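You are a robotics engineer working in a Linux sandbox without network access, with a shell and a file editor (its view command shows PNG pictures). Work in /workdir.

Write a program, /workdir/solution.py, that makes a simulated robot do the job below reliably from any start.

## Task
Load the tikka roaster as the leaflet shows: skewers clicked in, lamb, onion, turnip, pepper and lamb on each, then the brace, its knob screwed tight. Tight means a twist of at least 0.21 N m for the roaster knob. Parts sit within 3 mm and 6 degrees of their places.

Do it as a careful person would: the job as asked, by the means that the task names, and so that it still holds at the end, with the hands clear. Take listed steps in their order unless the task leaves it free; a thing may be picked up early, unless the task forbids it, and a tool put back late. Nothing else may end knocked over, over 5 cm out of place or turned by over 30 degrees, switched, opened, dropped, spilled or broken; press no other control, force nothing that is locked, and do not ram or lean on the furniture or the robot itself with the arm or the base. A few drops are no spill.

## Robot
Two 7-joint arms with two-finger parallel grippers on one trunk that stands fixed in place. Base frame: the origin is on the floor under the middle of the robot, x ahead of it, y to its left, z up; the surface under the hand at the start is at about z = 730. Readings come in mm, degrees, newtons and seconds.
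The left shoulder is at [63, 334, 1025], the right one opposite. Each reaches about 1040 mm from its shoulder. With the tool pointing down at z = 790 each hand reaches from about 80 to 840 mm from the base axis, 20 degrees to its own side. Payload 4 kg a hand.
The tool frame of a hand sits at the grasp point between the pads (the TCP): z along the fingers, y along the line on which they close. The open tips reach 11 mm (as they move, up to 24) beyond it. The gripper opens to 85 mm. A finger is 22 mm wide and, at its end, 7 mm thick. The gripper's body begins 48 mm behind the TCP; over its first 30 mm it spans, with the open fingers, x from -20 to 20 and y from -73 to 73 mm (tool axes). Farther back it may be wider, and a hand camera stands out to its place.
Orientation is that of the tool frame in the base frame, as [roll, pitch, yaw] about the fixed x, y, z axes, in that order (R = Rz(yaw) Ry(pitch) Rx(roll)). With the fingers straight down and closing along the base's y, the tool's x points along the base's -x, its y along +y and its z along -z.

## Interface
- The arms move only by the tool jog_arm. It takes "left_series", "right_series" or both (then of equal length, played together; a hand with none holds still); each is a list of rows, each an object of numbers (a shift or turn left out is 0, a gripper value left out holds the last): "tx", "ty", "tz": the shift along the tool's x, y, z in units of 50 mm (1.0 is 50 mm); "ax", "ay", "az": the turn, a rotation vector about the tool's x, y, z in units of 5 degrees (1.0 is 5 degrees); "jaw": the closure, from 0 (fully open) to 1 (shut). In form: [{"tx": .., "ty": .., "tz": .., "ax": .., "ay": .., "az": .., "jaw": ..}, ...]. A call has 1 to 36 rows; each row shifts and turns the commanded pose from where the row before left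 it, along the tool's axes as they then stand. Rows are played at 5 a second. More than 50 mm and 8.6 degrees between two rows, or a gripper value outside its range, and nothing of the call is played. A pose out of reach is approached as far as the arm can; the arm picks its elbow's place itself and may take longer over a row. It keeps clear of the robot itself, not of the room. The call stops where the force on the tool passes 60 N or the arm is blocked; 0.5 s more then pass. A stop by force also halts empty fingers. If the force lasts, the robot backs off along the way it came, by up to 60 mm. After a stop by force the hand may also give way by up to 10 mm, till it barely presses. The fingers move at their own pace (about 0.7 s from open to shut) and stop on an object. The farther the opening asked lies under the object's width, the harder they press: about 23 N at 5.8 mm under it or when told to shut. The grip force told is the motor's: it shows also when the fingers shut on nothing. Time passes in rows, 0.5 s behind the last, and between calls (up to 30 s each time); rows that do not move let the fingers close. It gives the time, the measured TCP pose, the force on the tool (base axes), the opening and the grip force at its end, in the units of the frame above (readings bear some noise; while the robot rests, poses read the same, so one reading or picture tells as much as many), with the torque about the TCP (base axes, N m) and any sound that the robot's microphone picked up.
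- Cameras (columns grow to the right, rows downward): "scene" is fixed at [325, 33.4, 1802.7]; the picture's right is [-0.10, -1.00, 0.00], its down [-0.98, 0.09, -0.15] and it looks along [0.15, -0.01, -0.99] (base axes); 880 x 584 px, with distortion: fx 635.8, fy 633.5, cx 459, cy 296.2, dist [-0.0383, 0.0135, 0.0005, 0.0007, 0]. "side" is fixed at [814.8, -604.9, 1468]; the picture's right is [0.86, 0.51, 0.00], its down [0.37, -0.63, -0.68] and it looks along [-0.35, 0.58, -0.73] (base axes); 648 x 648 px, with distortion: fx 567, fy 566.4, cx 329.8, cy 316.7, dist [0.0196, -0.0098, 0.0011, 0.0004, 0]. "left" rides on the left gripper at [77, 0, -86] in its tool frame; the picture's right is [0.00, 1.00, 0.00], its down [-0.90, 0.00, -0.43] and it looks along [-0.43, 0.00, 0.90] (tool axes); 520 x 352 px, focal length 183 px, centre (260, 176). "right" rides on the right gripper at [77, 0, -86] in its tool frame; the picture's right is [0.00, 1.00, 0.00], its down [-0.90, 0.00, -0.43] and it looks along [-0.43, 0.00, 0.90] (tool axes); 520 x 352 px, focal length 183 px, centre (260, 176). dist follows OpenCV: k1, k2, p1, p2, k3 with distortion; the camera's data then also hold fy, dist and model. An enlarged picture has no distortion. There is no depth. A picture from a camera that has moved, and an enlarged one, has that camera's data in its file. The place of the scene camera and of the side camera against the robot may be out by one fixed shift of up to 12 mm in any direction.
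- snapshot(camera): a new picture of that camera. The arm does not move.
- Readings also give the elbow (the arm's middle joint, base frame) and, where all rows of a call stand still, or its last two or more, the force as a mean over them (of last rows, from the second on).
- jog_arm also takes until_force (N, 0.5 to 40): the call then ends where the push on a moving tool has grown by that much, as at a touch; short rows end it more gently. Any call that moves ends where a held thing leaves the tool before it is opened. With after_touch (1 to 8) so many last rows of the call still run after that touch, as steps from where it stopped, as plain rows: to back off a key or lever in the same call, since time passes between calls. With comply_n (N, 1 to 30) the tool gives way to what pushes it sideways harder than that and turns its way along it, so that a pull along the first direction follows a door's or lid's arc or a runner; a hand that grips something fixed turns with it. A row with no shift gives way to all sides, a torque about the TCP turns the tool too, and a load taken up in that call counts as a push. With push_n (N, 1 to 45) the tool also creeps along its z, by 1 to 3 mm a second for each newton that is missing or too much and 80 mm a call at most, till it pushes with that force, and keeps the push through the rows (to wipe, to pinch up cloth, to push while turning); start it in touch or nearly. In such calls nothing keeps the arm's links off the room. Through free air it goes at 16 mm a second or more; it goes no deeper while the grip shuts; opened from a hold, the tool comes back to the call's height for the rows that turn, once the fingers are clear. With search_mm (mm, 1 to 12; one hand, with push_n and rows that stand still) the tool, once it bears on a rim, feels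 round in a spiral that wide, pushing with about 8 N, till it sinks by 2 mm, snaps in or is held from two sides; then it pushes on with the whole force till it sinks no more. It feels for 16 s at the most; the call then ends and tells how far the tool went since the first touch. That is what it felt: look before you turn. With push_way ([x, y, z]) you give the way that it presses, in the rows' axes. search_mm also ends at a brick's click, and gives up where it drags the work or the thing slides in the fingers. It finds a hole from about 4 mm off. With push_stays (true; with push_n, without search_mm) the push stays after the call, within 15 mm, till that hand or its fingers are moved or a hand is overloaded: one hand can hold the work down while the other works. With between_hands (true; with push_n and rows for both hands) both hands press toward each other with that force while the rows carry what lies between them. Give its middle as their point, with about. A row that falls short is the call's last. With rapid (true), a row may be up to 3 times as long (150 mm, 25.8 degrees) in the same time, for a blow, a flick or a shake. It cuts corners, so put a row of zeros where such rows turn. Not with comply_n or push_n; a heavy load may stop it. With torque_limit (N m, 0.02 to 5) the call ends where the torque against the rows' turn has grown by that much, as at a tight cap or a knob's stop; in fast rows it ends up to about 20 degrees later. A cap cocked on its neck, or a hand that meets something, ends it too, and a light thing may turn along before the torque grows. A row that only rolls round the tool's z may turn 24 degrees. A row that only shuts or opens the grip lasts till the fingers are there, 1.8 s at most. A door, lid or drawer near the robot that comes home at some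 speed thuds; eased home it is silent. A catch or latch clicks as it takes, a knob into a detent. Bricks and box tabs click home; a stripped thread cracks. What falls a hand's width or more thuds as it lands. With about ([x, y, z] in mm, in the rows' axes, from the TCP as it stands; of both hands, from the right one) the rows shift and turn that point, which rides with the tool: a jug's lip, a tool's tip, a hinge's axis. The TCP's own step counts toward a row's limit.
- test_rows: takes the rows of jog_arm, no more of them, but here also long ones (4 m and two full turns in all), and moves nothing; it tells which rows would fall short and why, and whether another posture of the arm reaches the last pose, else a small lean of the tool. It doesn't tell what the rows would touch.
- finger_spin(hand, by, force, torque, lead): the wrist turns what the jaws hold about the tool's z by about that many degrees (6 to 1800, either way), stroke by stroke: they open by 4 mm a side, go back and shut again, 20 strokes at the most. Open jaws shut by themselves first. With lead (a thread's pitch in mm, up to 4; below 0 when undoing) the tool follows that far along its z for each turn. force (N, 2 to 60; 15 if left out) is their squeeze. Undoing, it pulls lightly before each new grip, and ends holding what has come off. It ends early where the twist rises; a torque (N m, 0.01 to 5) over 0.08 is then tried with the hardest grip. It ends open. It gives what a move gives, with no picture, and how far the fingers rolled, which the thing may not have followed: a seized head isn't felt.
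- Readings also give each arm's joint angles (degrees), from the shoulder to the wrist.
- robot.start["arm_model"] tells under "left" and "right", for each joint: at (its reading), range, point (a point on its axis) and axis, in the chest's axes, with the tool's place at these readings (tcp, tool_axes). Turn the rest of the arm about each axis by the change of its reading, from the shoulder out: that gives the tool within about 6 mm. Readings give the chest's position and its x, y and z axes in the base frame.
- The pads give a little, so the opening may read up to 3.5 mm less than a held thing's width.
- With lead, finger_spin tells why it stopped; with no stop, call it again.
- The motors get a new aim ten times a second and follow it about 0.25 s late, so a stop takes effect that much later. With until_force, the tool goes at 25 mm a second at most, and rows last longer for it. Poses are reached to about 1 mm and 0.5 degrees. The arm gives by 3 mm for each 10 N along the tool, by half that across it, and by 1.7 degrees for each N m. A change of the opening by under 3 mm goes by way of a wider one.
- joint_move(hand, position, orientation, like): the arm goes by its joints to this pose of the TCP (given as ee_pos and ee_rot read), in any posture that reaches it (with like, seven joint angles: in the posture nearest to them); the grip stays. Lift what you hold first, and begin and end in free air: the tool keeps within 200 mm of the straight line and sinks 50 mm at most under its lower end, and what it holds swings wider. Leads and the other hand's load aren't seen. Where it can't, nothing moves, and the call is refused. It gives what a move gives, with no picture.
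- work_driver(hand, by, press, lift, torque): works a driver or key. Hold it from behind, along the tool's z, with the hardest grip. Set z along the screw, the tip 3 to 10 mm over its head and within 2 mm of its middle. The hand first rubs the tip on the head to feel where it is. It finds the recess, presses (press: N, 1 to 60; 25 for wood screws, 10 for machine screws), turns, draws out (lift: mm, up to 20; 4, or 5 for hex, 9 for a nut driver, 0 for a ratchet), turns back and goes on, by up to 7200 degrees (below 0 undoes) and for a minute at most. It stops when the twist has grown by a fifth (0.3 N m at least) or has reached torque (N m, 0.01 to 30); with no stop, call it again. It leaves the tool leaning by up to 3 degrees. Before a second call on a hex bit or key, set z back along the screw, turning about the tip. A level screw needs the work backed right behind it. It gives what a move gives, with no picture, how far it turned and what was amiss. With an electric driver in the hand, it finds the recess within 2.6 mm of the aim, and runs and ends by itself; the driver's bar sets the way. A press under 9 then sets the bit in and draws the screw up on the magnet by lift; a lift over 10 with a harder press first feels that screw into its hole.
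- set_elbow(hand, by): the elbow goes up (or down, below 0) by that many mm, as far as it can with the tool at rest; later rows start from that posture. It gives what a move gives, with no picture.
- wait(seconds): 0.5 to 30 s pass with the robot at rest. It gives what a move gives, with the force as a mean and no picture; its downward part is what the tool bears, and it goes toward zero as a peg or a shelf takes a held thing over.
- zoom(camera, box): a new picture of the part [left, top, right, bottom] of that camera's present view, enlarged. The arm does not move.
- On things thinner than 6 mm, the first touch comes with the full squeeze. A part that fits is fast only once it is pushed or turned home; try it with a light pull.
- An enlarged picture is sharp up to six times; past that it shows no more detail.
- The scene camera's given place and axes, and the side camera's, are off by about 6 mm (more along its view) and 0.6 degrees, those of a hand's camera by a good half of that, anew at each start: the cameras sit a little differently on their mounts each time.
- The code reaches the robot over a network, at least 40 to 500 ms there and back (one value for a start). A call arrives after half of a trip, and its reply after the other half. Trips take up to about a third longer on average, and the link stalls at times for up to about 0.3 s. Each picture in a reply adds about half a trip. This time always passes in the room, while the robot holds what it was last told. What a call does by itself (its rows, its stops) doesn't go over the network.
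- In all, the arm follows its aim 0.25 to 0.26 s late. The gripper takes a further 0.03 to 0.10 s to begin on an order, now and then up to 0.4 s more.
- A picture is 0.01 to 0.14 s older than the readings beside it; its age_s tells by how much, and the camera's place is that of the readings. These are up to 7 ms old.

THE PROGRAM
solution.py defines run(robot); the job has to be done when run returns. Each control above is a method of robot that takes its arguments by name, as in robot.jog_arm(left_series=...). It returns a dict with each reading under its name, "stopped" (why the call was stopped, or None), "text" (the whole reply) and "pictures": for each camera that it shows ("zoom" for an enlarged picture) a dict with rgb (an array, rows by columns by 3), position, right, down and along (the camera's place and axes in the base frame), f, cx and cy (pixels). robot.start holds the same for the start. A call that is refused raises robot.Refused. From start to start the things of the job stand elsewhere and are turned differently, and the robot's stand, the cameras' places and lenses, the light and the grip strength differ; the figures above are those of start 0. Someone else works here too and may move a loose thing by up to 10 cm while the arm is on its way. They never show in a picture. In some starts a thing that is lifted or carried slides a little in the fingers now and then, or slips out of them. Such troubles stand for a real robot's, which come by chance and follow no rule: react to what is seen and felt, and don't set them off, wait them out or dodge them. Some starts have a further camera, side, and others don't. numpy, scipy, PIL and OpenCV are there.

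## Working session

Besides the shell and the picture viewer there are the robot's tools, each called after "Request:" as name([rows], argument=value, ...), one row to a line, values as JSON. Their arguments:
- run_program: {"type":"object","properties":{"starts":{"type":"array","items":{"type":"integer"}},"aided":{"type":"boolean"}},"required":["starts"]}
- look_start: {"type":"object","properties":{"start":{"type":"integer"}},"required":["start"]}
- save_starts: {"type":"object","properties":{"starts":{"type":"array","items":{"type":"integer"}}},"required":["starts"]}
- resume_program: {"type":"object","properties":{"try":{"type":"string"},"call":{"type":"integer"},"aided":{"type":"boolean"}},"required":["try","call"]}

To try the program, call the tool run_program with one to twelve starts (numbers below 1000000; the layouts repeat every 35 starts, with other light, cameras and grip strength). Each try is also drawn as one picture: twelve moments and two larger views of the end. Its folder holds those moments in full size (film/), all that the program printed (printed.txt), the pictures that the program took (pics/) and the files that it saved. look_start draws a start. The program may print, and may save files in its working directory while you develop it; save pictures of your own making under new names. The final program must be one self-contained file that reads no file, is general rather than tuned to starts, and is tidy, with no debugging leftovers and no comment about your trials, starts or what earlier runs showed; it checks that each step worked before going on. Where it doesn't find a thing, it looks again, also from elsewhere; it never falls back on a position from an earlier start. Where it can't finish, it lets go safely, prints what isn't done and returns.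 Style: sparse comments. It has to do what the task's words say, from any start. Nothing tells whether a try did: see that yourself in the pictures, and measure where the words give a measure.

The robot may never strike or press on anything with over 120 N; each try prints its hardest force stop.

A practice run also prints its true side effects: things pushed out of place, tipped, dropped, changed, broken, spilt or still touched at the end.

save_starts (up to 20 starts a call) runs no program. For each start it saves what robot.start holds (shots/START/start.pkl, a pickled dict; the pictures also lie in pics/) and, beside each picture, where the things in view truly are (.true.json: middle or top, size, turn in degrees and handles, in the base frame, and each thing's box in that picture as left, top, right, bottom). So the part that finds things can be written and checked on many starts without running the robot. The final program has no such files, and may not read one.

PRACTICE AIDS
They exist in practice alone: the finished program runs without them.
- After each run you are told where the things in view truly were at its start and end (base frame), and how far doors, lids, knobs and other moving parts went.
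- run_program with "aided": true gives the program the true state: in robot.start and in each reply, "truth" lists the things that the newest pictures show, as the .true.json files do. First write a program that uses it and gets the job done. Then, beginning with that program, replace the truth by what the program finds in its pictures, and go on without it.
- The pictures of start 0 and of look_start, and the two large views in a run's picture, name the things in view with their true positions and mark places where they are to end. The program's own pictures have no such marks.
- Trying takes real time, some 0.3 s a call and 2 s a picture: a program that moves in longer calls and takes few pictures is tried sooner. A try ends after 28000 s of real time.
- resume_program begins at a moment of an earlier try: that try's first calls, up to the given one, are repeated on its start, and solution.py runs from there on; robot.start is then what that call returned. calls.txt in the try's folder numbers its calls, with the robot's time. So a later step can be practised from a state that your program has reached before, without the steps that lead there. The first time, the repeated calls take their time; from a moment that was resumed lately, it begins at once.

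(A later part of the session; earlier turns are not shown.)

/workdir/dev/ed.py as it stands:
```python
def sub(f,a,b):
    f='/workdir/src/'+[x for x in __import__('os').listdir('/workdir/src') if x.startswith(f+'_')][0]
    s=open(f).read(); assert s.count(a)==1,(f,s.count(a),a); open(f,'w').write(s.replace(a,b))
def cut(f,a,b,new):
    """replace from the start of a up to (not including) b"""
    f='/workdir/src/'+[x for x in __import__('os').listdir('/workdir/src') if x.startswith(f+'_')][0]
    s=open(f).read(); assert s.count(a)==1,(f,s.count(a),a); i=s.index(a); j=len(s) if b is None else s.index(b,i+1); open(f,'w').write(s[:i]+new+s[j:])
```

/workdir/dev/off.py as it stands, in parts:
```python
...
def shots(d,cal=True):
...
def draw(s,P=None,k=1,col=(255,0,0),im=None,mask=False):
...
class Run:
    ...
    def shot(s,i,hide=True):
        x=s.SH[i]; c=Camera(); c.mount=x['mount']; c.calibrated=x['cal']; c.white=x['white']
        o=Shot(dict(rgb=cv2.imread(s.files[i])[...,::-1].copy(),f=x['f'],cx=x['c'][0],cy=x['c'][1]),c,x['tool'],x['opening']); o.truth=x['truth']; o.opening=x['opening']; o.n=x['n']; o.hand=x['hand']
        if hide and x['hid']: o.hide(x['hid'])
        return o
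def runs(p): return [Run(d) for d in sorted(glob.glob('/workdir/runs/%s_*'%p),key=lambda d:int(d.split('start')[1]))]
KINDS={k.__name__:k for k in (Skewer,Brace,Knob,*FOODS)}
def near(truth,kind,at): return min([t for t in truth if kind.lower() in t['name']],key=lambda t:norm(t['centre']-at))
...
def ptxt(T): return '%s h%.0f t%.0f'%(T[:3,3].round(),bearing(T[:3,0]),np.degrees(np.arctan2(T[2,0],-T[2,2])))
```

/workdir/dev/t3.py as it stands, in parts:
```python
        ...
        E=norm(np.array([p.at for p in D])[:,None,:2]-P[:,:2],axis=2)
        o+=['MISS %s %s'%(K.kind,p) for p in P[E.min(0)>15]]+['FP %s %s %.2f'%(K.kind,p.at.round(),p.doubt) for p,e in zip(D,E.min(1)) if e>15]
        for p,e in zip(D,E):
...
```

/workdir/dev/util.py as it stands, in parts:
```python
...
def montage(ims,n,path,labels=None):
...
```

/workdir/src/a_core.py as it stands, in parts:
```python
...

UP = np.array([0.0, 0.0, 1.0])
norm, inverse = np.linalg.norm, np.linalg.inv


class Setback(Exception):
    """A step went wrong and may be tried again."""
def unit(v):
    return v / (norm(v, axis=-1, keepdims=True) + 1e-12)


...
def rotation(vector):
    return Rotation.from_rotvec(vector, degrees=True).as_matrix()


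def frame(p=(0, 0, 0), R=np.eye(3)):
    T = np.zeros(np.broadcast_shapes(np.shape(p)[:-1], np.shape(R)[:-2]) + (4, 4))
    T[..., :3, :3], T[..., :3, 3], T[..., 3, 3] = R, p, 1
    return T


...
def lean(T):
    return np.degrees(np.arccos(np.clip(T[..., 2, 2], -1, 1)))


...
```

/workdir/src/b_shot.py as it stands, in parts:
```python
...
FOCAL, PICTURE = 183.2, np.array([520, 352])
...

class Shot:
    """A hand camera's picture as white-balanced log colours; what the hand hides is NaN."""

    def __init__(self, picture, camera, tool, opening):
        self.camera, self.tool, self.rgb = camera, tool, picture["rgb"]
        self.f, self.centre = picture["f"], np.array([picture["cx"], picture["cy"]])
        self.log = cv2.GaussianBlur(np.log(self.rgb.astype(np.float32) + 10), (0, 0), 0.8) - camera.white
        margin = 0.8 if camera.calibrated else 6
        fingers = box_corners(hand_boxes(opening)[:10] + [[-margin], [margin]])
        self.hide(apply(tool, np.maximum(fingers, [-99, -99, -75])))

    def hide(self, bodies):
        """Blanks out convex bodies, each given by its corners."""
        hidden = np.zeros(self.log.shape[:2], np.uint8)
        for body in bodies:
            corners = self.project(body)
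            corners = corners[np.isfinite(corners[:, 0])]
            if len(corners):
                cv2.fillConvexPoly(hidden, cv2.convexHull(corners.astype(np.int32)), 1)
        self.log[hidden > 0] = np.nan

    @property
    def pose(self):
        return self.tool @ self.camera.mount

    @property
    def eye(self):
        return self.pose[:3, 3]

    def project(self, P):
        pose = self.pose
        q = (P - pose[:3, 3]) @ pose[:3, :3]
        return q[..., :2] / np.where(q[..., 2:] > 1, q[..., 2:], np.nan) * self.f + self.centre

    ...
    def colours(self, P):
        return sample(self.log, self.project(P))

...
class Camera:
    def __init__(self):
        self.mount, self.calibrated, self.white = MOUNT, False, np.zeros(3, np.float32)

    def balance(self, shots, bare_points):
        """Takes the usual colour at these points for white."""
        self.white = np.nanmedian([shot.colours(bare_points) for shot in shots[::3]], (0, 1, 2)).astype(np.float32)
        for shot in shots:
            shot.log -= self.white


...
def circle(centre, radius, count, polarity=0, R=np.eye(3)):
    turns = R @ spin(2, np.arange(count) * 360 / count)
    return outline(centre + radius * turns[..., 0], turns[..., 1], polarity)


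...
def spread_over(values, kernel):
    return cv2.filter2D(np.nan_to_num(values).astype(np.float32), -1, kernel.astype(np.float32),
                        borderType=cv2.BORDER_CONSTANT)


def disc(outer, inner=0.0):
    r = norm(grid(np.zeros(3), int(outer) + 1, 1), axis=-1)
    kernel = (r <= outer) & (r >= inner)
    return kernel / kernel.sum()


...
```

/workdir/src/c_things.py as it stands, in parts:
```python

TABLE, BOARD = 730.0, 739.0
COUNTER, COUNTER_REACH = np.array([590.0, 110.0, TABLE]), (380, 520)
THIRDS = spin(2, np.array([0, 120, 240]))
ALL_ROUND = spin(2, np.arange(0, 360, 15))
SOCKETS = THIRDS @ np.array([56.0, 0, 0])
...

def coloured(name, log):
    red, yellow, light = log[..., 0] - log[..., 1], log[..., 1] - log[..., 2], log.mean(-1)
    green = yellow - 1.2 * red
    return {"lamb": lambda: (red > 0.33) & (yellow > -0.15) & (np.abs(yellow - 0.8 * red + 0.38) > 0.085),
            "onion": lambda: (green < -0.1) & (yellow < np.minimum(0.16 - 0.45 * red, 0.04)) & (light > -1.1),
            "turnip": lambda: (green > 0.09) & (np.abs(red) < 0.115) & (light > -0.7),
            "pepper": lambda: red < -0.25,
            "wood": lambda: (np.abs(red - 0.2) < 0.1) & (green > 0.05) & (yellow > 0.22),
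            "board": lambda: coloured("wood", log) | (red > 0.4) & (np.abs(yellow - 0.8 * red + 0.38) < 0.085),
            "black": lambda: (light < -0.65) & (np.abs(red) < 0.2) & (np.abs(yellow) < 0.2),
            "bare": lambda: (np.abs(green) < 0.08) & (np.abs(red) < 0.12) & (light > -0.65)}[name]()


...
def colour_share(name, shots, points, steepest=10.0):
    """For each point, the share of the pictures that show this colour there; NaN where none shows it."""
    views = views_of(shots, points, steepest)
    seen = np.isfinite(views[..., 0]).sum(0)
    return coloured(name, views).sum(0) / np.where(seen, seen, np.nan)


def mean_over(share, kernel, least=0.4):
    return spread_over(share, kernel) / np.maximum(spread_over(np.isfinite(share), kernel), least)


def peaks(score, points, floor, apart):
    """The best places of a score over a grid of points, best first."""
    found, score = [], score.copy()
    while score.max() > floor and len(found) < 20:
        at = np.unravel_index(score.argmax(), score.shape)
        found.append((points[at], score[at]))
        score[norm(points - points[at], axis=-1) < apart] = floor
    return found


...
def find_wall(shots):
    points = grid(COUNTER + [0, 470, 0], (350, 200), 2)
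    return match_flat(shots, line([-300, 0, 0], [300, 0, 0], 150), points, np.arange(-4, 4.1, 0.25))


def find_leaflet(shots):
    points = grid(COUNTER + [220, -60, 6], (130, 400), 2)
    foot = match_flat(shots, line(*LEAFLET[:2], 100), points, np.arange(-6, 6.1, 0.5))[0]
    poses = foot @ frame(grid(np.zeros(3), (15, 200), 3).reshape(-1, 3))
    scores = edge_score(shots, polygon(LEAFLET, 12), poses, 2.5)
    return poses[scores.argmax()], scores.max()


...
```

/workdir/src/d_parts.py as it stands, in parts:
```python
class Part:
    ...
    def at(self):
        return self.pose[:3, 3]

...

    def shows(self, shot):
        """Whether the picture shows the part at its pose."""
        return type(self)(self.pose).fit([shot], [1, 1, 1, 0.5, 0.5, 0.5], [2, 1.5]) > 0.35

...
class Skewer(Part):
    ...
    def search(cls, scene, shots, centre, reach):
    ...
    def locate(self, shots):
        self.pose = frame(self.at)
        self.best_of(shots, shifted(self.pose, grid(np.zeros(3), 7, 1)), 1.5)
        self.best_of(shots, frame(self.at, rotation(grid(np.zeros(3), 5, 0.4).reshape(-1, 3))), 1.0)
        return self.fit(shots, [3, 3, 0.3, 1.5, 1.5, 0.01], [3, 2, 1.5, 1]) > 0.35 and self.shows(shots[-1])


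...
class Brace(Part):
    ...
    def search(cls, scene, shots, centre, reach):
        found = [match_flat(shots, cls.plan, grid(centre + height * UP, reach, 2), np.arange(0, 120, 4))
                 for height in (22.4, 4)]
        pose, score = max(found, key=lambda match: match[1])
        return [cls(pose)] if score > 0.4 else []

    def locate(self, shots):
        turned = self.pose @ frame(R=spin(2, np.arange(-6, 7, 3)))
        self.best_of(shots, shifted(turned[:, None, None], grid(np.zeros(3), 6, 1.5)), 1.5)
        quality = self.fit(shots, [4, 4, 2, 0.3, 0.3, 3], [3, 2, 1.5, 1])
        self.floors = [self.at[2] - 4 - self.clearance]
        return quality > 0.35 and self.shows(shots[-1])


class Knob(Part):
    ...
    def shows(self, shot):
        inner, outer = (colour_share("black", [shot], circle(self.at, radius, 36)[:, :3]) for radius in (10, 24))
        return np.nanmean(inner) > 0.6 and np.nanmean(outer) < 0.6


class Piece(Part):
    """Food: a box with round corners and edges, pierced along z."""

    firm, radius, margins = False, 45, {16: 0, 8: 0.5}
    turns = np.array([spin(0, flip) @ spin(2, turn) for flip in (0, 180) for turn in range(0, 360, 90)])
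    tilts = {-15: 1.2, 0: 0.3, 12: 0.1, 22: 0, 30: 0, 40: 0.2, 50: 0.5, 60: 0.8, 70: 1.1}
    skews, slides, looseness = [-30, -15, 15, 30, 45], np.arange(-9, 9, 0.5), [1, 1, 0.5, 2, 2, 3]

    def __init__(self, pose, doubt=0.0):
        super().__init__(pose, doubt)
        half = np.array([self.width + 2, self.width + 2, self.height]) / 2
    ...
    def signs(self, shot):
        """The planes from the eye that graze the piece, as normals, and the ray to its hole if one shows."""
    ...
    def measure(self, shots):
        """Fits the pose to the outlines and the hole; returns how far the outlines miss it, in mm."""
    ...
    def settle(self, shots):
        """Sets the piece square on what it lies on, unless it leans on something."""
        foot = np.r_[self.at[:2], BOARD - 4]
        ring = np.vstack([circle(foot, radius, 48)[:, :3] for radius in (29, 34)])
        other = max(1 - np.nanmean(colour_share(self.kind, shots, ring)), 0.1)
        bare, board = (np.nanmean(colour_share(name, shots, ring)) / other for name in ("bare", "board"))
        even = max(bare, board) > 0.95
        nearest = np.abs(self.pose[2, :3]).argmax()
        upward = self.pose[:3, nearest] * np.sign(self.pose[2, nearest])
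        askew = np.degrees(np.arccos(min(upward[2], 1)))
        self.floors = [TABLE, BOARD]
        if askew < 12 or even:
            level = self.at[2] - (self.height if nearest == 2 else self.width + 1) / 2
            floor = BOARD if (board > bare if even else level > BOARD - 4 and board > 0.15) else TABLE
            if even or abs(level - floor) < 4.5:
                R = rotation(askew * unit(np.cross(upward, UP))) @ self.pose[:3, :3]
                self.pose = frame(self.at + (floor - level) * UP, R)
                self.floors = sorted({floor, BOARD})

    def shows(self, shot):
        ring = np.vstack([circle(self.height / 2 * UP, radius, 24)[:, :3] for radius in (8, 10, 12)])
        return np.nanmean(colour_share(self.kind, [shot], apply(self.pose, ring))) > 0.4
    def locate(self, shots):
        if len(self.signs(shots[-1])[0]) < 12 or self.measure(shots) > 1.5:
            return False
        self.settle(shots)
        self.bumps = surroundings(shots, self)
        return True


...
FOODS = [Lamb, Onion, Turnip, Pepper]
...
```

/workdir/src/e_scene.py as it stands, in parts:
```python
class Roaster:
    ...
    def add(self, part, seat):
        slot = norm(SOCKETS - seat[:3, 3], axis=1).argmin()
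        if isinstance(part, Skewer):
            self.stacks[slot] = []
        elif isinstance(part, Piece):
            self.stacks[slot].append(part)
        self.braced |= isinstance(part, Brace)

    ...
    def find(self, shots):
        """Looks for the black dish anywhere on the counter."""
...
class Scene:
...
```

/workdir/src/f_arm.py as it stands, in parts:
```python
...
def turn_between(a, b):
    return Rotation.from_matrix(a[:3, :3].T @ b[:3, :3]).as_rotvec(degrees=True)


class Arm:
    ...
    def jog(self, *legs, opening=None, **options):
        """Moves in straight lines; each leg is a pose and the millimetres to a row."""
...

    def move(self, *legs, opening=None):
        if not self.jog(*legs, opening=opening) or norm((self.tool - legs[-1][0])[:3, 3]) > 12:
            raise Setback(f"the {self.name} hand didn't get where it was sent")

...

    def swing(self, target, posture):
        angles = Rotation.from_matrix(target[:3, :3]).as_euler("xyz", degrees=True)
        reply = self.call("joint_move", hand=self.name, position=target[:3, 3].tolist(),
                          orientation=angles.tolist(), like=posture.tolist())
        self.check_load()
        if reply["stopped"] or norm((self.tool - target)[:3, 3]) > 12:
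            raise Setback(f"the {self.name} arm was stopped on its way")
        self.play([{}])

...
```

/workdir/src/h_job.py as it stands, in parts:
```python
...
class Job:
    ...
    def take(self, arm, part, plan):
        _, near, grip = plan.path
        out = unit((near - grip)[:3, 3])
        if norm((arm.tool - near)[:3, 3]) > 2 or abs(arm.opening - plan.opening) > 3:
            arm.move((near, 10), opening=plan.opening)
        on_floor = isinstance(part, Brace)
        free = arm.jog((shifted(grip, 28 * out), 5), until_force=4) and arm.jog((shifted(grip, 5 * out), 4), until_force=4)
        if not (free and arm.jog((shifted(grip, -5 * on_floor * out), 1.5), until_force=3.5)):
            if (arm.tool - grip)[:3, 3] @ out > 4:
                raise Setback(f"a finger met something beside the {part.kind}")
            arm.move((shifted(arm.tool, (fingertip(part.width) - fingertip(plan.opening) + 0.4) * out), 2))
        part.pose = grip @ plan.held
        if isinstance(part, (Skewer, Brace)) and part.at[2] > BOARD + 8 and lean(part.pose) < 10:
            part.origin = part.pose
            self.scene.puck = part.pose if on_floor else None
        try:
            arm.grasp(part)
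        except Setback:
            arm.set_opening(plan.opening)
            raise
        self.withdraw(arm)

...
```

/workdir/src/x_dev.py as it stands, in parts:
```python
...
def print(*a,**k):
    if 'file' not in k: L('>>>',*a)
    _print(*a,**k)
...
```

```bash
cd /workdir/dev; export OMP_NUM_THREADS=1 OPENBLAS_NUM_THREADS=1; cat s1.py; cat > s14.py <<'E'
from off import *
for r in runs('018')+runs('017'):
    out=[]
    last=None
    for e in r.EV:
        if e['name']=='follow' and e['kind'] in('Lamb','Onion','Turnip','Pepper'):
            x=r.SH[e['shots'][-1]]; t=near(x['truth'],e['kind'],e['before'][:3,3]); d=(t['centre']-e['before'][:3,3])@x['tool'][:3,:3]
            out.append('%.1f'%norm(d))
    print(r.d[-11:],*out)
r=Run('018_16')
for c in r.CALLS:
    if 116<=c[0]<=123: print(c[0],c[2],c[4]['t'],c[4]['right_grip_width'],c[4]['right_finger_force'],c[4]['right_force'],c[4]['right_moment'],ptxt(c[3]['tool']))
E
python s14.py
```

```text
from off import *
for R in runs('017'):
    print(R.name,len(R.SH),len(R.files),end=': ')
    first=None;out=[]
    for e in R.EV:
        if e['name']=='locate': first=None
        if e['name']=='follow' and issubclass(KINDS[e['kind']],Piece):
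            x=R.SH[e['shots'][0]]; T=x['tool']
            if first is None: first=inverse(T)@e['before']; out.append([e['kind'][:2]])
            at=(T@first)[:3,3]; t=near(x['truth'],e['kind'],at)
            d=(t['centre']-at)@(T@first)[:3,:3]
            if len(out[-1])<4: out[-1].append('%.0f,%.0f,%.0f/%d'%(*d,t['tilt']))
    print(' | '.join(' '.join(o) for o in out[:15]).replace('-0','0'))
/018_start1 0.3 0.4 0.6 0.8 0.5 2.3 1.3 0.9 0.9 0.8 0.7 2.1 1.1 0.6 0.6
/018_start3 0.8 0.4 1.6 1.8 0.5 0.7 0.7 0.8 0.3 0.5 0.5 1.1 0.8 0.7 0.4
/018_start7 0.4 0.5 1.1 0.6 1.0 0.5 0.8 0.6 0.6 0.2 1.0 0.4 0.7 0.5 0.6
/018_start8 0.5 0.2 0.6 0.6 0.6 0.3 0.6 1.4 0.8 0.8 0.8 0.7 0.7 1.1 0.7
018_start10
018_start16
018_start18 0.8 0.9 0.8 1.1 0.9 0.3 0.3 1.8 0.8 0.3 0.7 0.7 1.3 1.2 2.3
018_start21 1.0 0.4 1.8 0.5 0.5 1.1 0.4 0.5 1.1 0.8 0.3 0.4 1.2 1.4 0.5
018_start24 0.6 0.8 0.8 0.6 0.5 0.9 0.7 1.3
018_start25 0.5 0.7 2.0 2.4 2.4 2.5 0.5 0.8 0.8 0.8 1.1 0.4 0.3 0.6 0.8 0.9 0.8 1.1
018_start26 0.5 0.6 0.4 0.6 0.6 1.1 0.9 0.8 0.7 1.0 1.0 0.7 0.4 0.6 0.6
018_start29 1.0 0.9 1.0 0.4 0.5 0.5 0.7 1.0 1.2 0.9 0.8 0.8 1.1 0.6 0.7
/017_start3 1.8 1.4 0.6 1.3 1.5 0.5 1.8 2.5 2.7 2.3 0.5 1.4 0.9 1.4 5.4 1.2 0.6 7.8 1.0 1.5 0.6 4.3 0.4 0.3 0.4 1.2 0.2 1.4 0.9 2.3 1.4 1.3
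/017_start7
/017_start8 0.2 0.6 0.5 0.9 0.9 5.5
017_start10
017_start13 0.6 1.0 0.4 0.8 0.8 5.7 0.4 1.7 0.7 1.6 1.0 1.6 0.6 4.3 9.6 11.1 11.4 9.0 11.5 8.6 9.3 11.9 9.4 1.1 1.1 1.0 0.8 0.4 0.4 1.1 0.3 1.1 0.9 1.4 0.4 1.3 0.7 0.7 0.8 1.0
017_start16 0.5 3.1 0.9 1.7 0.9 1.5 0.4 1.6 0.6 1.2 0.5 1.2 1.0 1.0 0.9 12.0 11.3 11.6 11.7 11.4 11.5 11.7 12.2 11.4 11.6 11.5 0.8 7.2 12.9 9.2 12.1 8.2 7.8 9.0 12.7 9.6 12.1 9.1 0.7 10.2 12.0 9.2 12.0 8.2 12.8 9.0 11.0 9.3 12.1 12.9 0.3 12.8 12.3 9.8 12.5 8.1 13.4 10.7 13.3 13.5 12.8 9.3 0.7 10.6 12.7 8.0 6.0 6.6 8.0 8.6 10.3 6.3 7.7 8.4 0.5 8.8 12.6 12.3 12.2 7.5 13.0 7.9 12.9 10.3 12.6 7.4 0.8 7.9 12.5 8.2 10.8 9.1 10.2 7.9 11.2 8.3 12.0 8.5 0.4 9.3 12.2 9.8 10.9 9.0 10.0 8.0 12.4 8.3 12.2 8.8 0.2 9.1 12.8 9.6 10.4 9.3 10.6 10.0 12.2 6.1 10.3 5.9 0.2 1.0 11.8 9.7 12.3 10.5 12.6 8.0 10.3 9.9 10.8 9.9 0.8 10.5 11.6 9.2 12.5 9.7 12.5 10.1 11.5 6.6 12.0 6.8
017_start18 0.7 1.1 1.4 5.1 0.4 2.3 0.8 1.5 0.7 1.5 0.1 1.0 1.2 1.3 9.1 12.1 11.6 11.2 8.6 12.6 11.2 12.3 12.1 12.0 0.5 1.0 2.3 1.2 1.4 1.3 1.4 1.3 0.7 3.0 5.5 7.7 7.2 4.9 8.5 4.5 5.4 7.0 8.8 7.7 1.6 5.2 8.0 4.7 5.8 6.2 7.8 5.1 8.4 1.4 8.9 5.6 0.9 5.7 6.7 6.1 6.5 7.6 7.0 6.6 5.2 7.4 7.9 7.0 0.7 7.7 9.7 9.4 6.8 7.7 6.4 6.2 8.3 7.8 8.6 8.5 0.6 6.9 4.9 7.4 8.6 6.6 6.4 6.6 7.6 8.0 6.8 7.5 0.4 6.1 5.2 5.7 5.4 6.5 5.9 6.3 7.0 8.1 6.6 7.9 0.4 6.5 6.8 5.8 6.7 4.5 7.9 5.8 8.4 4.8 7.3 8.9 0.8 7.0 5.3 6.3 5.7 7.6 7.4 7.3 8.5 7.7 7.2 7.2 0.6 6.0 6.2 6.2 4.7 7.9 7.2 7.6 1.1 7.5 12.7 7.6 9.9 7.9 11.5 7.3 11.4 8.4 11.7 9.9 0.6 9.3 11.5 1.5 10.3 6.6 9.6 6.2 9.8 9.5 8.5 9.1 1.0 9.3 12.4 1.2 10.6 0.5 9.5 8.1 10.5 9.2 10.2 9.2 1.0 9.4 11.8 1.1 9.9 6.6 10.0 8.7 10.0 9.0 11.1 8.5 0.5 12.5 13.5 2.5 11.2 8.7 11.2 5.7 12.3 5.6 11.9 8.2 0.7 11.9 11.8 8.9 11.5 4.6 10.8 7.4 9.8 8.3 10.9 8.8 0.6 9.3 12.3 8.2 10.7 10.3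 10.5 6.6 10.9 7.7 10.3 8.1 0.6 9.6 12.0 10.4 10.1 1.3 10.3 7.0 11.3 1.4 10.5 1.0 1.0 12.3 12.2 3.6 10.5 0.9 10.9 8.6 10.4 5.9 10.9 7.9 1.0 12.6 12.5 7.8 11.5 7.5 11.2 8.2 11.7 8.7 12.1 10.2 0.7 12.5 12.4 8.9 10.7 7.4 11.0 7.9 11.4 9.8 11.5 8.2
017_start21 1.0 0.8 0.6 1.0 0.5 4.5 0.4 1.4 0.6 0.8 0.2 1.4 0.5 0.4 6.1 0.4 0.8 0.2 0.7 0.7 0.4 1.1 0.5 0.9 0.7 1.2 1.9 1.4
017_start24 0.5 1.3 0.6 0.9 6.5 0.9 1.0 0.9 0.4 1.7 0.3 1.5 1.2 2.2 0.6 0.6 6.2 5.4 6.3 5.4 0.8 6.5 7.4 5.3 7.8 6.5 7.2 8.2 7.1 6.5 6.2 7.9 0.6 6.1 7.4 5.0 7.4 8.1 0.3 4.7 8.4 7.4 9.4 1.2 9.9 6.4 6.0 6.1 9.1 7.0 0.6 0.6 6.4 5.3 5.4 6.1 4.3 7.0 7.3 6.8 7.7 7.7 0.6 4.2 7.0 5.5 6.8 5.9 6.6 6.5 10.0 7.3 8.5 5.0 0.6 8.3 6.3 6.8 9.6 7.5 7.1 6.4 6.3 3.5 9.3 7.3 0.7 5.8 8.7 8.2 8.8 8.5 9.8 7.4 10.4 1.8 7.2 6.3 0.9 4.9 7.4 6.5 6.5 7.6 10.2 5.6 9.3 6.2 9.2 7.3 0.7 6.6 8.6 8.4 8.1 5.2 9.8 7.4 8.5 6.7 6.7 6.9 0.7 5.8 9.3 5.2 5.6 6.0 7.1 5.6 9.8 1.9 0.6 1.2 0.6 1.3 0.8 2.3 0.6 2.3
017_start25 1.0 0.5
017_start26 0.7 1.0 0.5 0.9 0.9 0.7 0.6 1.9 0.9 1.5 0.4 1.2
017_start29
116 jog_arm 199.7 4.7 31.3 [0.0, -0.9, 0.8] [0.05, 0.02, -0.01] [ 713. -188.  882.] h46 t22
117 jog_arm 202.4 4.7 31.2 [-0.8, -0.9, -0.8] [-0.02, 0.04, 0.0] [ 664. -228. 1086.] h46 t21
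118 joint_move 204.5 4.7 30.7 [-0.5, -0.3, 0.3] [0.01, -0.01, 0.0] [ 537.    4. 1086.] h54 t20
119 jog_arm 205.4 4.7 31.1 [-0.4, -0.5, 0.2] [0.02, -0.03, -0.01] [ 537.    4. 1085.] h54 t20Traceback (most recent call last):
  File "/workdir/dev/s14.py", line 12, in <module>
    if 116<=c[0]<=123: print(c[0],c[2],c[4]['t'],c[4]['right_grip_width'],c[4]['right_finger_force'],c[4]['right_force'],c[4]['right_moment'],ptxt(c[3]['tool']))
                                       ~~~~^^^^^
KeyError: 't'
```

```bash
cd /workdir; for s in 3:905:985 7:1105:1150; do IFS=: read a b c <<< $s; awk -v b=$b -v c=$c '$1>b && $1<c' runs/018_start$a/log.txt | grep -E "grasp|follow|enter|>>>|touch|PUTD" | cut -c1-200; echo; done; awk '$1>1000' runs/018_start8/log.txt | grep -E "knob|spin" | cut -c1-330
```

```text
 920.9  598    jog_arm | stopped in row 7 (left hand): touch [724.3 315.9 771.6] F [-0.4  0.1  1.4]
 923.3  600   grasp brace w 12.0 F 44.7 force [-0.1 -1.2  1.6]
 929.6  604   follow brace SLID d [-0.  -0.3  0.9] turn [0.1 0.4 0.2] [0.8]  pic 168
 935.2  609    jog_arm | stopped in row 10 (left hand): touch [526.5  74.4 922.2] F [ 0.1  1.1 -0.9]
 935.2  609   enter brace False l [526.7  75.  906.4] h-3 t0 want 0 got 15.8 side [-0.1 -0.2] [-0.2 -0.6] F [ 0.1  1.1 -0.9] sq 45
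 935.2  609 >>> The brace didn't go in; looking again.
 949.0  619    jog_arm | stopped in row 23 (left hand): touch [526.1  74.5 906.3] F [ 3.   2.3 -0.1]
 949.0  619   enter brace True l [526.8  75.4 905.7] h-3 t-0 want 0 got 0.6 side [0.2 0.9] [-0.7 -0.9] F [ 3.   2.3 -0.1] sq 44
 977.0  638   grasp knob w 31.7 F 44.5 force [0.6 0.8 1.7]
 979.9  639 PUTDOWN knob

1119.6  630   grasp brace w 12.0 F 27.6 force [ 0.  -1.4  3.9]
1126.3  634   follow brace SLID d [ 1.  -0.2  0.9] turn [0.4 1.1 0.2] [0.8]  pic 173
1134.6  641    jog_arm | stopped in row 7 (left hand): touch [456.1  73.5 921.4] F [-0.7  0.3  0. ]
1134.6  641   enter brace False l [455.4  74.5 904.2] h0 t13 want 0 got 17.2 side [1.3 0.7] [ 0.7 -1. ] F [-0.7  0.3  0. ] sq 27
1134.6  641 >>> The brace didn't go in; looking again.
1146.7  649    jog_arm | stopped in row 19 (left hand): touch [456.8  74.  906.2] F [-1.  -0.3 -0.1]
1146.7  649   enter brace True l [456.8  75.  904.3] h0 t12 want 0 got 1.9 side [-0.2  0.1] [ 0. -1.] F [-1.  -0.3 -0.1] sq 28

1058.7  618    finger_spin fingers rolled: 720.0 | None [570.   87.9 914.9] F [-0.2 -0.1 -0.3]
1124.4  619    finger_spin fingers rolled: 604.0 | the twist at the wrist rose to the torque asked for [569.1  88.2 912.9] F [0.2 0.2 1. ]
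1135.6  624 >>> The roaster is loaded and its knob is tight.
```

```bash
cd /workdir/dev; export OMP_NUM_THREADS=1 OPENBLAS_NUM_THREADS=1; cp -r ../src /workdir/dev/src_018; cat > e1.py <<'E'
from ed import *
cut('f','    def move(self, *legs','    def swing(','''    def distance_to(self, target):
        return norm((self.tool - target)[:3, 3])

    def move(self, *legs, opening=None):
        target = legs[-1][0]
        arrived = self.jog(*legs, opening=opening)
        if arrived and self.distance_to(target) > 6:
            arrived = self.jog((target, 12))
        if not arrived or self.distance_to(target) > 12:
            raise Setback(f"the {self.name} hand didn't get where it was sent")

    def align(self, target):
        for _ in range(3):
            if self.distance_to(target) > 0.6 or norm(turn_between(self.tool, target)) > 0.6:
                self.move((target, 8))

''')
sub('f','reply["stopped"] or norm((self.tool - target)[:3, 3]) > 12','reply["stopped"] or self.distance_to(target) > 12')
sub('h','if norm((arm.tool - near)[:3, 3]) > 2 or','if arm.distance_to(near) > 2 or')
cut('d','''        inner, outer = (colour_share("black"''','\n\nclass Piece','''        inner, outer = (np.nanmedian(shot.colours(circle(self.at, radius, 36)[:, :3])) for radius in (10, 24))
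        return inner < min(outer - 0.35, -0.6)
''')
sub('c','''def coloured(name, log):
    red, yellow, light = log[..., 0] - log[..., 1], log[..., 1] - log[..., 2], log.mean(-1)
    green = yellow - 1.2 * red
''','''def hues(log):
    red, yellow = log[..., 0] - log[..., 1], log[..., 1] - log[..., 2]
    return red, yellow, yellow - 1.2 * red, log.mean(-1)


def even_out(shot):
    """Takes the light's local tint, as the bare counter shows it, out of a picture."""
    cells = np.maximum(PICTURE * (shot.eye[2] - TABLE) / shot.f / 6, 4).astype(int)
    small, tint = cv2.resize(shot.log, cells, interpolation=cv2.INTER_AREA), 0
    for limit in (0.12, 0.06):
        red, _, green, light = hues(small - tint)
        plain = (np.abs(green) < limit) & (np.abs(red) < limit + 0.04) & (light > -1.1)
        channels = np.where(plain, np.moveaxis(small, -1, 0) - light, np.nan)
        tint = np.stack([mean_over(channel, disc(13), 0.12) for channel in channels], -1)
    shot.log -= cv2.resize(tint, PICTURE)


def coloured(name, log):
    red, yellow, green, light = hues(log)
''')
sub('c','(np.abs(red) < 0.115) & (light > -0.7)','(np.abs(red) < 0.115) & (light > -0.95)')
sub('c','(np.abs(red) < 0.12) & (light > -0.65)','(np.abs(red) < 0.12) & (light > -1.05)')
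E
python e1.py; cat > s15.py <<'E'
from off import *
import collections
res=collections.defaultdict(list); tt=0;n=0
for r in runs('018')+runs('017')[:6]:
    done=set()
    for e in r.EV:
        if e['name']=='locate' and e['kind'] in('Onion','Turnip') and e['res'] and len(e['shots'])==3:
            for i in e['shots'][1:]:
                s=r.shot(i); T=e['after']; at=T[:3,3]; K=KINDS[e['kind']]
                top=circle(at+(K.height/2-1)*UP,10,24)[:,:3]; ring=circle(at*[1,1,0]+[0,0,730],32,48)[:,:3]
                row=[]
                for k in (0,1):
                    if k: t=time.time(); even_out(s); tt+=time.time()-t; n+=1
                    a=hues(s.colours(top)); b=hues(s.colours(ring)); 
                    row+=[np.nanmedian(a[2]),np.nanmedian(a[0]),np.nanmedian(b[2]) if at[2]<745 else np.nan]
                res[e['kind']].append(row+[np.nanmedian(a[3]),np.nanmedian(b[3])])
np.set_printoptions(precision=3)
for k,v in res.items(): print(k,len(v)); print(np.nanpercentile(v,[0,5,50,95,100],axis=0))
print(tt/n)
E
python s15.py
```

```text
Onion 78
[[-0.248  0.045 -0.015 -0.247  0.049 -0.017 -0.295 -0.599]
 [-0.232  0.058 -0.012 -0.241  0.072 -0.012 -0.232 -0.522]
 [-0.202  0.087  0.01  -0.216  0.091 -0.004  0.03  -0.302]
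 [-0.163  0.105  0.036 -0.189  0.109  0.004  0.151  0.066]
 [-0.153  0.113  0.049 -0.175  0.112  0.013  0.259  0.097]]
Turnip 94
[[ 0.139 -0.013 -0.002  0.128  0.007 -0.008 -0.275 -0.582]
 [ 0.149  0.001 -0.     0.132  0.02  -0.006 -0.183 -0.512]
 [ 0.17   0.018  0.025  0.148  0.036 -0.001  0.001 -0.176]
 [ 0.206  0.045  0.052  0.171  0.046  0.005  0.196  0.066]
 [ 0.234  0.057  0.063  0.187  0.055  0.013  0.242  0.172]]
0.022653084854746975
```

```bash
cd /workdir/dev; export OMP_NUM_THREADS=1 OPENBLAS_NUM_THREADS=1; cat > e2.py <<'E'
from ed import *
cut('c','def hues(log):','def coloured(','')
sub('c','''

TABLE, BOARD = 730.0, 739.0
''','\n\n')
sub('a','UP = np.array([0.0, 0.0, 1.0])\n','UP = np.array([0.0, 0.0, 1.0])\nTABLE, BOARD = 730.0, 739.0\n')
sub('b','class Shot:','''def hues(log):
    """Red, yellow, green and light of log colours."""
    red, yellow = log[..., 0] - log[..., 1], log[..., 1] - log[..., 2]
    return red, yellow, yellow - 1.2 * red, log.mean(-1)


class Shot:''')
sub('b','(0, 0), 0.8) - camera.white','(0, 0), 0.8)')
sub('b','''[-99, -99, -75])))
''','''[-99, -99, -75])))
        if camera.white is not None:
            self.balance()

    def balance(self):
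        """Takes out the camera's white and then the light's local tint, as the bare counter shows it."""
        self.log -= self.camera.white
        cells = np.maximum(PICTURE * (self.eye[2] - TABLE) / self.f / 6, 4).astype(int)
        small, tint = cv2.resize(self.log, cells, interpolation=cv2.INTER_AREA), 0
        for limit in (0.12, 0.06):
            red, _, green, light = hues(small - tint)
            plain = (np.abs(green) < limit) & (np.abs(red) < limit + 0.04) & (light > -1.1)
            channels = np.where(plain, np.moveaxis(small, -1, 0) - light, np.nan)
            tint = np.stack([mean_over(channel, disc(13), 0.12) for channel in channels], -1)
        self.log -= cv2.resize(tint, PICTURE)
''')
sub('b','MOUNT, False, np.zeros(3, np.float32)','MOUNT, False, None')
sub('b','            shot.log -= self.white','            shot.balance()')
cut('c','def mean_over(','def peaks(','')
sub('b','def disc(outer','''def mean_over(values, kernel, least=0.4):
    return spread_over(values, kernel) / np.maximum(spread_over(np.isfinite(values), kernel), least)


def disc(outer''')
sub('c','(green > 0.09)','(green > 0.075)')
sub('c','(np.abs(green) < 0.08)','(np.abs(green) < 0.075)')
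# settle
cut('d','''        self.floors = [TABLE, BOARD]
        if askew < 12 or even:''','    def shows(self, shot):\n        ring','''        level = self.at[2] - (self.height if nearest == 2 else self.width + 1) / 2
        floor = BOARD if (board > bare if even else level > BOARD - 4 and board > 0.15) else TABLE
        self.floors = [TABLE, BOARD]
        if even or askew < 12 and abs(level - floor) < 4.5 or askew < 25 and floor == BOARD and level > BOARD - 0.5:
            R = rotation(askew * unit(np.cross(upward, UP))) @ self.pose[:3, :3]
            self.pose = frame(self.at + (floor - level) * UP, R)
            self.floors = sorted({floor, BOARD})

''')
sub('d','''        if len(self.signs(shots[-1])[0]) < 12 or self.measure(shots) > 1.5:
            return False''','''        seen = self.at
        if len(self.signs(shots[-1])[0]) < 12 or self.measure(shots) > 1.5 or norm(self.at - seen) > 30:
            return False''')
E
python e2.py; cat > s16.py <<'E'
from off import *
# re-run piece locate on recorded shots
rows=[]
for r in runs(sys.argv[1]):
    for e in r.EV:
        if e['name']=='locate' and e['kind'] in('Lamb','Onion','Turnip','Pepper') and (len(e['shots'])==3 or not e['res']):
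            S=[r.shot(i) for i in e['shots']]; p=KINDS[e['kind']](e['before']); Qm=[]
            ok=p.locate(S); t=near(S[-1].truth,e['kind'],e['before'][:3,3]); d=p.at-t['centre']
            if norm(t['centre']-e['before'][:3,3])>30:
                if ok: print('FALSE',r.d[-11:],e['shots'])
                continue
            tl=min(t['tilt'],180-t['tilt']); rows.append((norm(d[:2]),d[2],lean(p.pose)-tl))
            if norm(d[:2])>1.6 or abs(d[2])>1.6 or abs(lean(p.pose)-tl)>5 or not ok: print(r.d[-11:],e['kind'],ok,e['shots'],t['centre'],d,'lean %.0f true %d'%(lean(p.pose),t['tilt']))
rows=np.abs(rows); print(len(rows),np.percentile(rows,[50,90,99],axis=0).T.ravel())
E
cat > s17.py <<'E'
from off import *
# re-run the first stock-taking
good=[];bad=[]
for r in runs(sys.argv[1]):
    S=[r.shot(i) for i in range(12)]; cal={x['hand']:x['mount'] for x in r.SH if x['cal']}
    for s in S: s.camera.mount=cal[s.hand]
    wide=S[::3]; tiles=[s for s in S if s not in wide]
    sc=Scene(find_wall(wide[2:])[0]); sc.leaflet=find_leaflet(wide)[0]; sc.roaster.find(wide)
    T={t['name']+str(t['centre']):t for s in S for t in s.truth}.values(); out=[]
    for K in FOODS:
        F=sc.search(K,tiles); tr=[t for t in T if K.kind in t['name']]
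        for p in F:
            d=min(norm((p.at-t['centre'])[:2]) for t in tr); (good if d<15 else bad).append(p.doubt)
            if d>15 or p.doubt>0.55: out.append('%s%s%s%.2f'%('FALSE'*int(d>15),K.kind,p.at[:2].round(),p.doubt))
        out+=['MISS %s %s'%(K.kind,t['centre']) for t in tr if not any(norm((p.at-t['centre'])[:2])<15 for p in F)]
    if out: print(r.d[-11:],*out)
print(len(good),np.percentile(good,[50,90,100]),len(bad))
E
python s16.py 018 & python s17.py 018; wait
```

```text
/018_start3 Lamb True [140, 142, 143] [646.0, 310.0, 743.0] [-1.41 -0.94  0.  ] lean 0 true 0
144 [0.56 1.02 1.24 0.   0.5  0.5  0.   0.   0.58]
/018_start7 turnip[556. -90.]0.75
018_start18 FALSElamb[ 712. -348.]1.15 FALSElamb[ 642. -346.]1.04 FALSElamb[ 682. -346.]1.37 FALSElamb[ 614. -334.]1.07
018_start21 FALSElamb[ 642. -348.]0.99 FALSElamb[ 802. -386.]1.36 FALSElamb[ 672. -348.]1.19
018_start24 FALSElamb[ 654. -340.]0.87 FALSElamb[ 624. -338.]1.36
018_start26 FALSElamb[ 634. -348.]1.24
018_start29 FALSElamb[ 652. -342.]1.30 FALSElamb[ 698. -346.]1.36 FALSElamb[ 622. -336.]0.77
180 [0.18 0.34 0.75] 13
```

```bash
cd /workdir/dev; export OMP_NUM_THREADS=1 OPENBLAS_NUM_THREADS=1; cat > s18.py <<'E'
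from off import *
r=Run('018_7'); ims=[]
for i in (1,2,4,5):
    s=r.shot(i); at=np.array([557,-91,752.]); u=s.project(at)
    if not (0<u[0]<520 and 0<u[1]<352): continue
    im=draw(s); im2=im.copy(); im2[coloured('turnip',s.log)]+=np.uint8([0,0,70])
    for x in (im,im2): ims.append(cv2.resize(cv2.getRectSubPix(x,(80,80),tuple(u)),None,fx=3,fy=3,interpolation=0))
    print(i,np.nanmedian(hues(s.colours(circle(at,9,20)[:,:3])),1),np.nanmedian(hues(s.colours(circle(at,30,20)[:,:3])),1))
montage(ims,4,'/workdir/v/a.png')
E
python s18.py
```

```text
1 [0.02 0.16 0.14 0.18] [ 0.22  0.38  0.14 -0.32]
2 [0.02 0.17 0.14 0.1 ] [ 0.22  0.39  0.14 -0.39]
4 [0.03 0.17 0.13 0.13] [ 0.22  0.35  0.09 -0.44]
5 [0.03 0.17 0.13 0.17] [ 0.22  0.34  0.09 -0.39]
```

View /workdir/v/a.png

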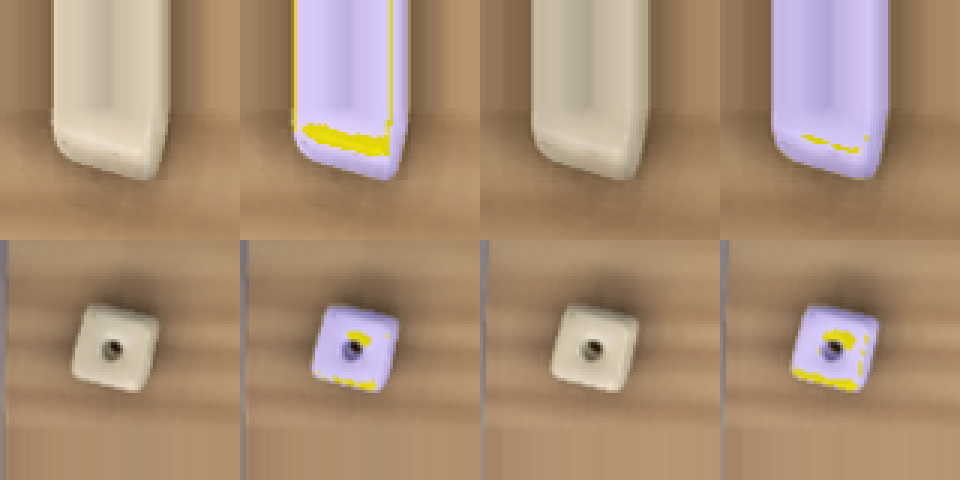

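```bash
cd /workdir/dev; export OMP_NUM_THREADS=1 OPENBLAS_NUM_THREADS=1; cat > s19.py <<'E'
from off import *
seen=set()
for r in runs('017'):
    for x in r.SH:
        T=x['truth'] or []; ro=[t for t in T if 'roaster' in t['name']]
        for t in T:
            if ro and 'piece' in t['name'] and norm((np.array(t['centre'])-ro[0]['centre'])[:2])<90 and t['centre'][2]<770:
                k=(r.name,t['name'],tuple(t['centre']),t['tilt'])
                if k not in seen: seen.add(k); print(k,norm((np.array(t['centre'])-ro[0]['centre'])[:2]))
r=Run('018_16'); print(len(r.SH))
ims=[]
for i in range(42,len(r.SH)):
    s=r.shot(i); u=s.project(np.array([590,60,750.]))
    if s.f>250 and 50<u[0]<470 and 50<u[1]<300: ims.append(cv2.resize(cv2.getRectSubPix(draw(s),(100,100),tuple(u)),None,fx=3,fy=3,interpolation=2))
montage(ims[:6],3,'/workdir/v/a.png')
E
python s19.py | tail
```

```text
('3', 'pierced lamb piece', (544.0, 118.0, 752.0), 95) 45.880278987817846
('3', 'pierced lamb piece', (547.0, 123.0, 751.0), 87) 50.00999900019995
('3', 'pierced lamb piece', (547.0, 123.0, 751.0), 88) 50.00999900019995
92
```

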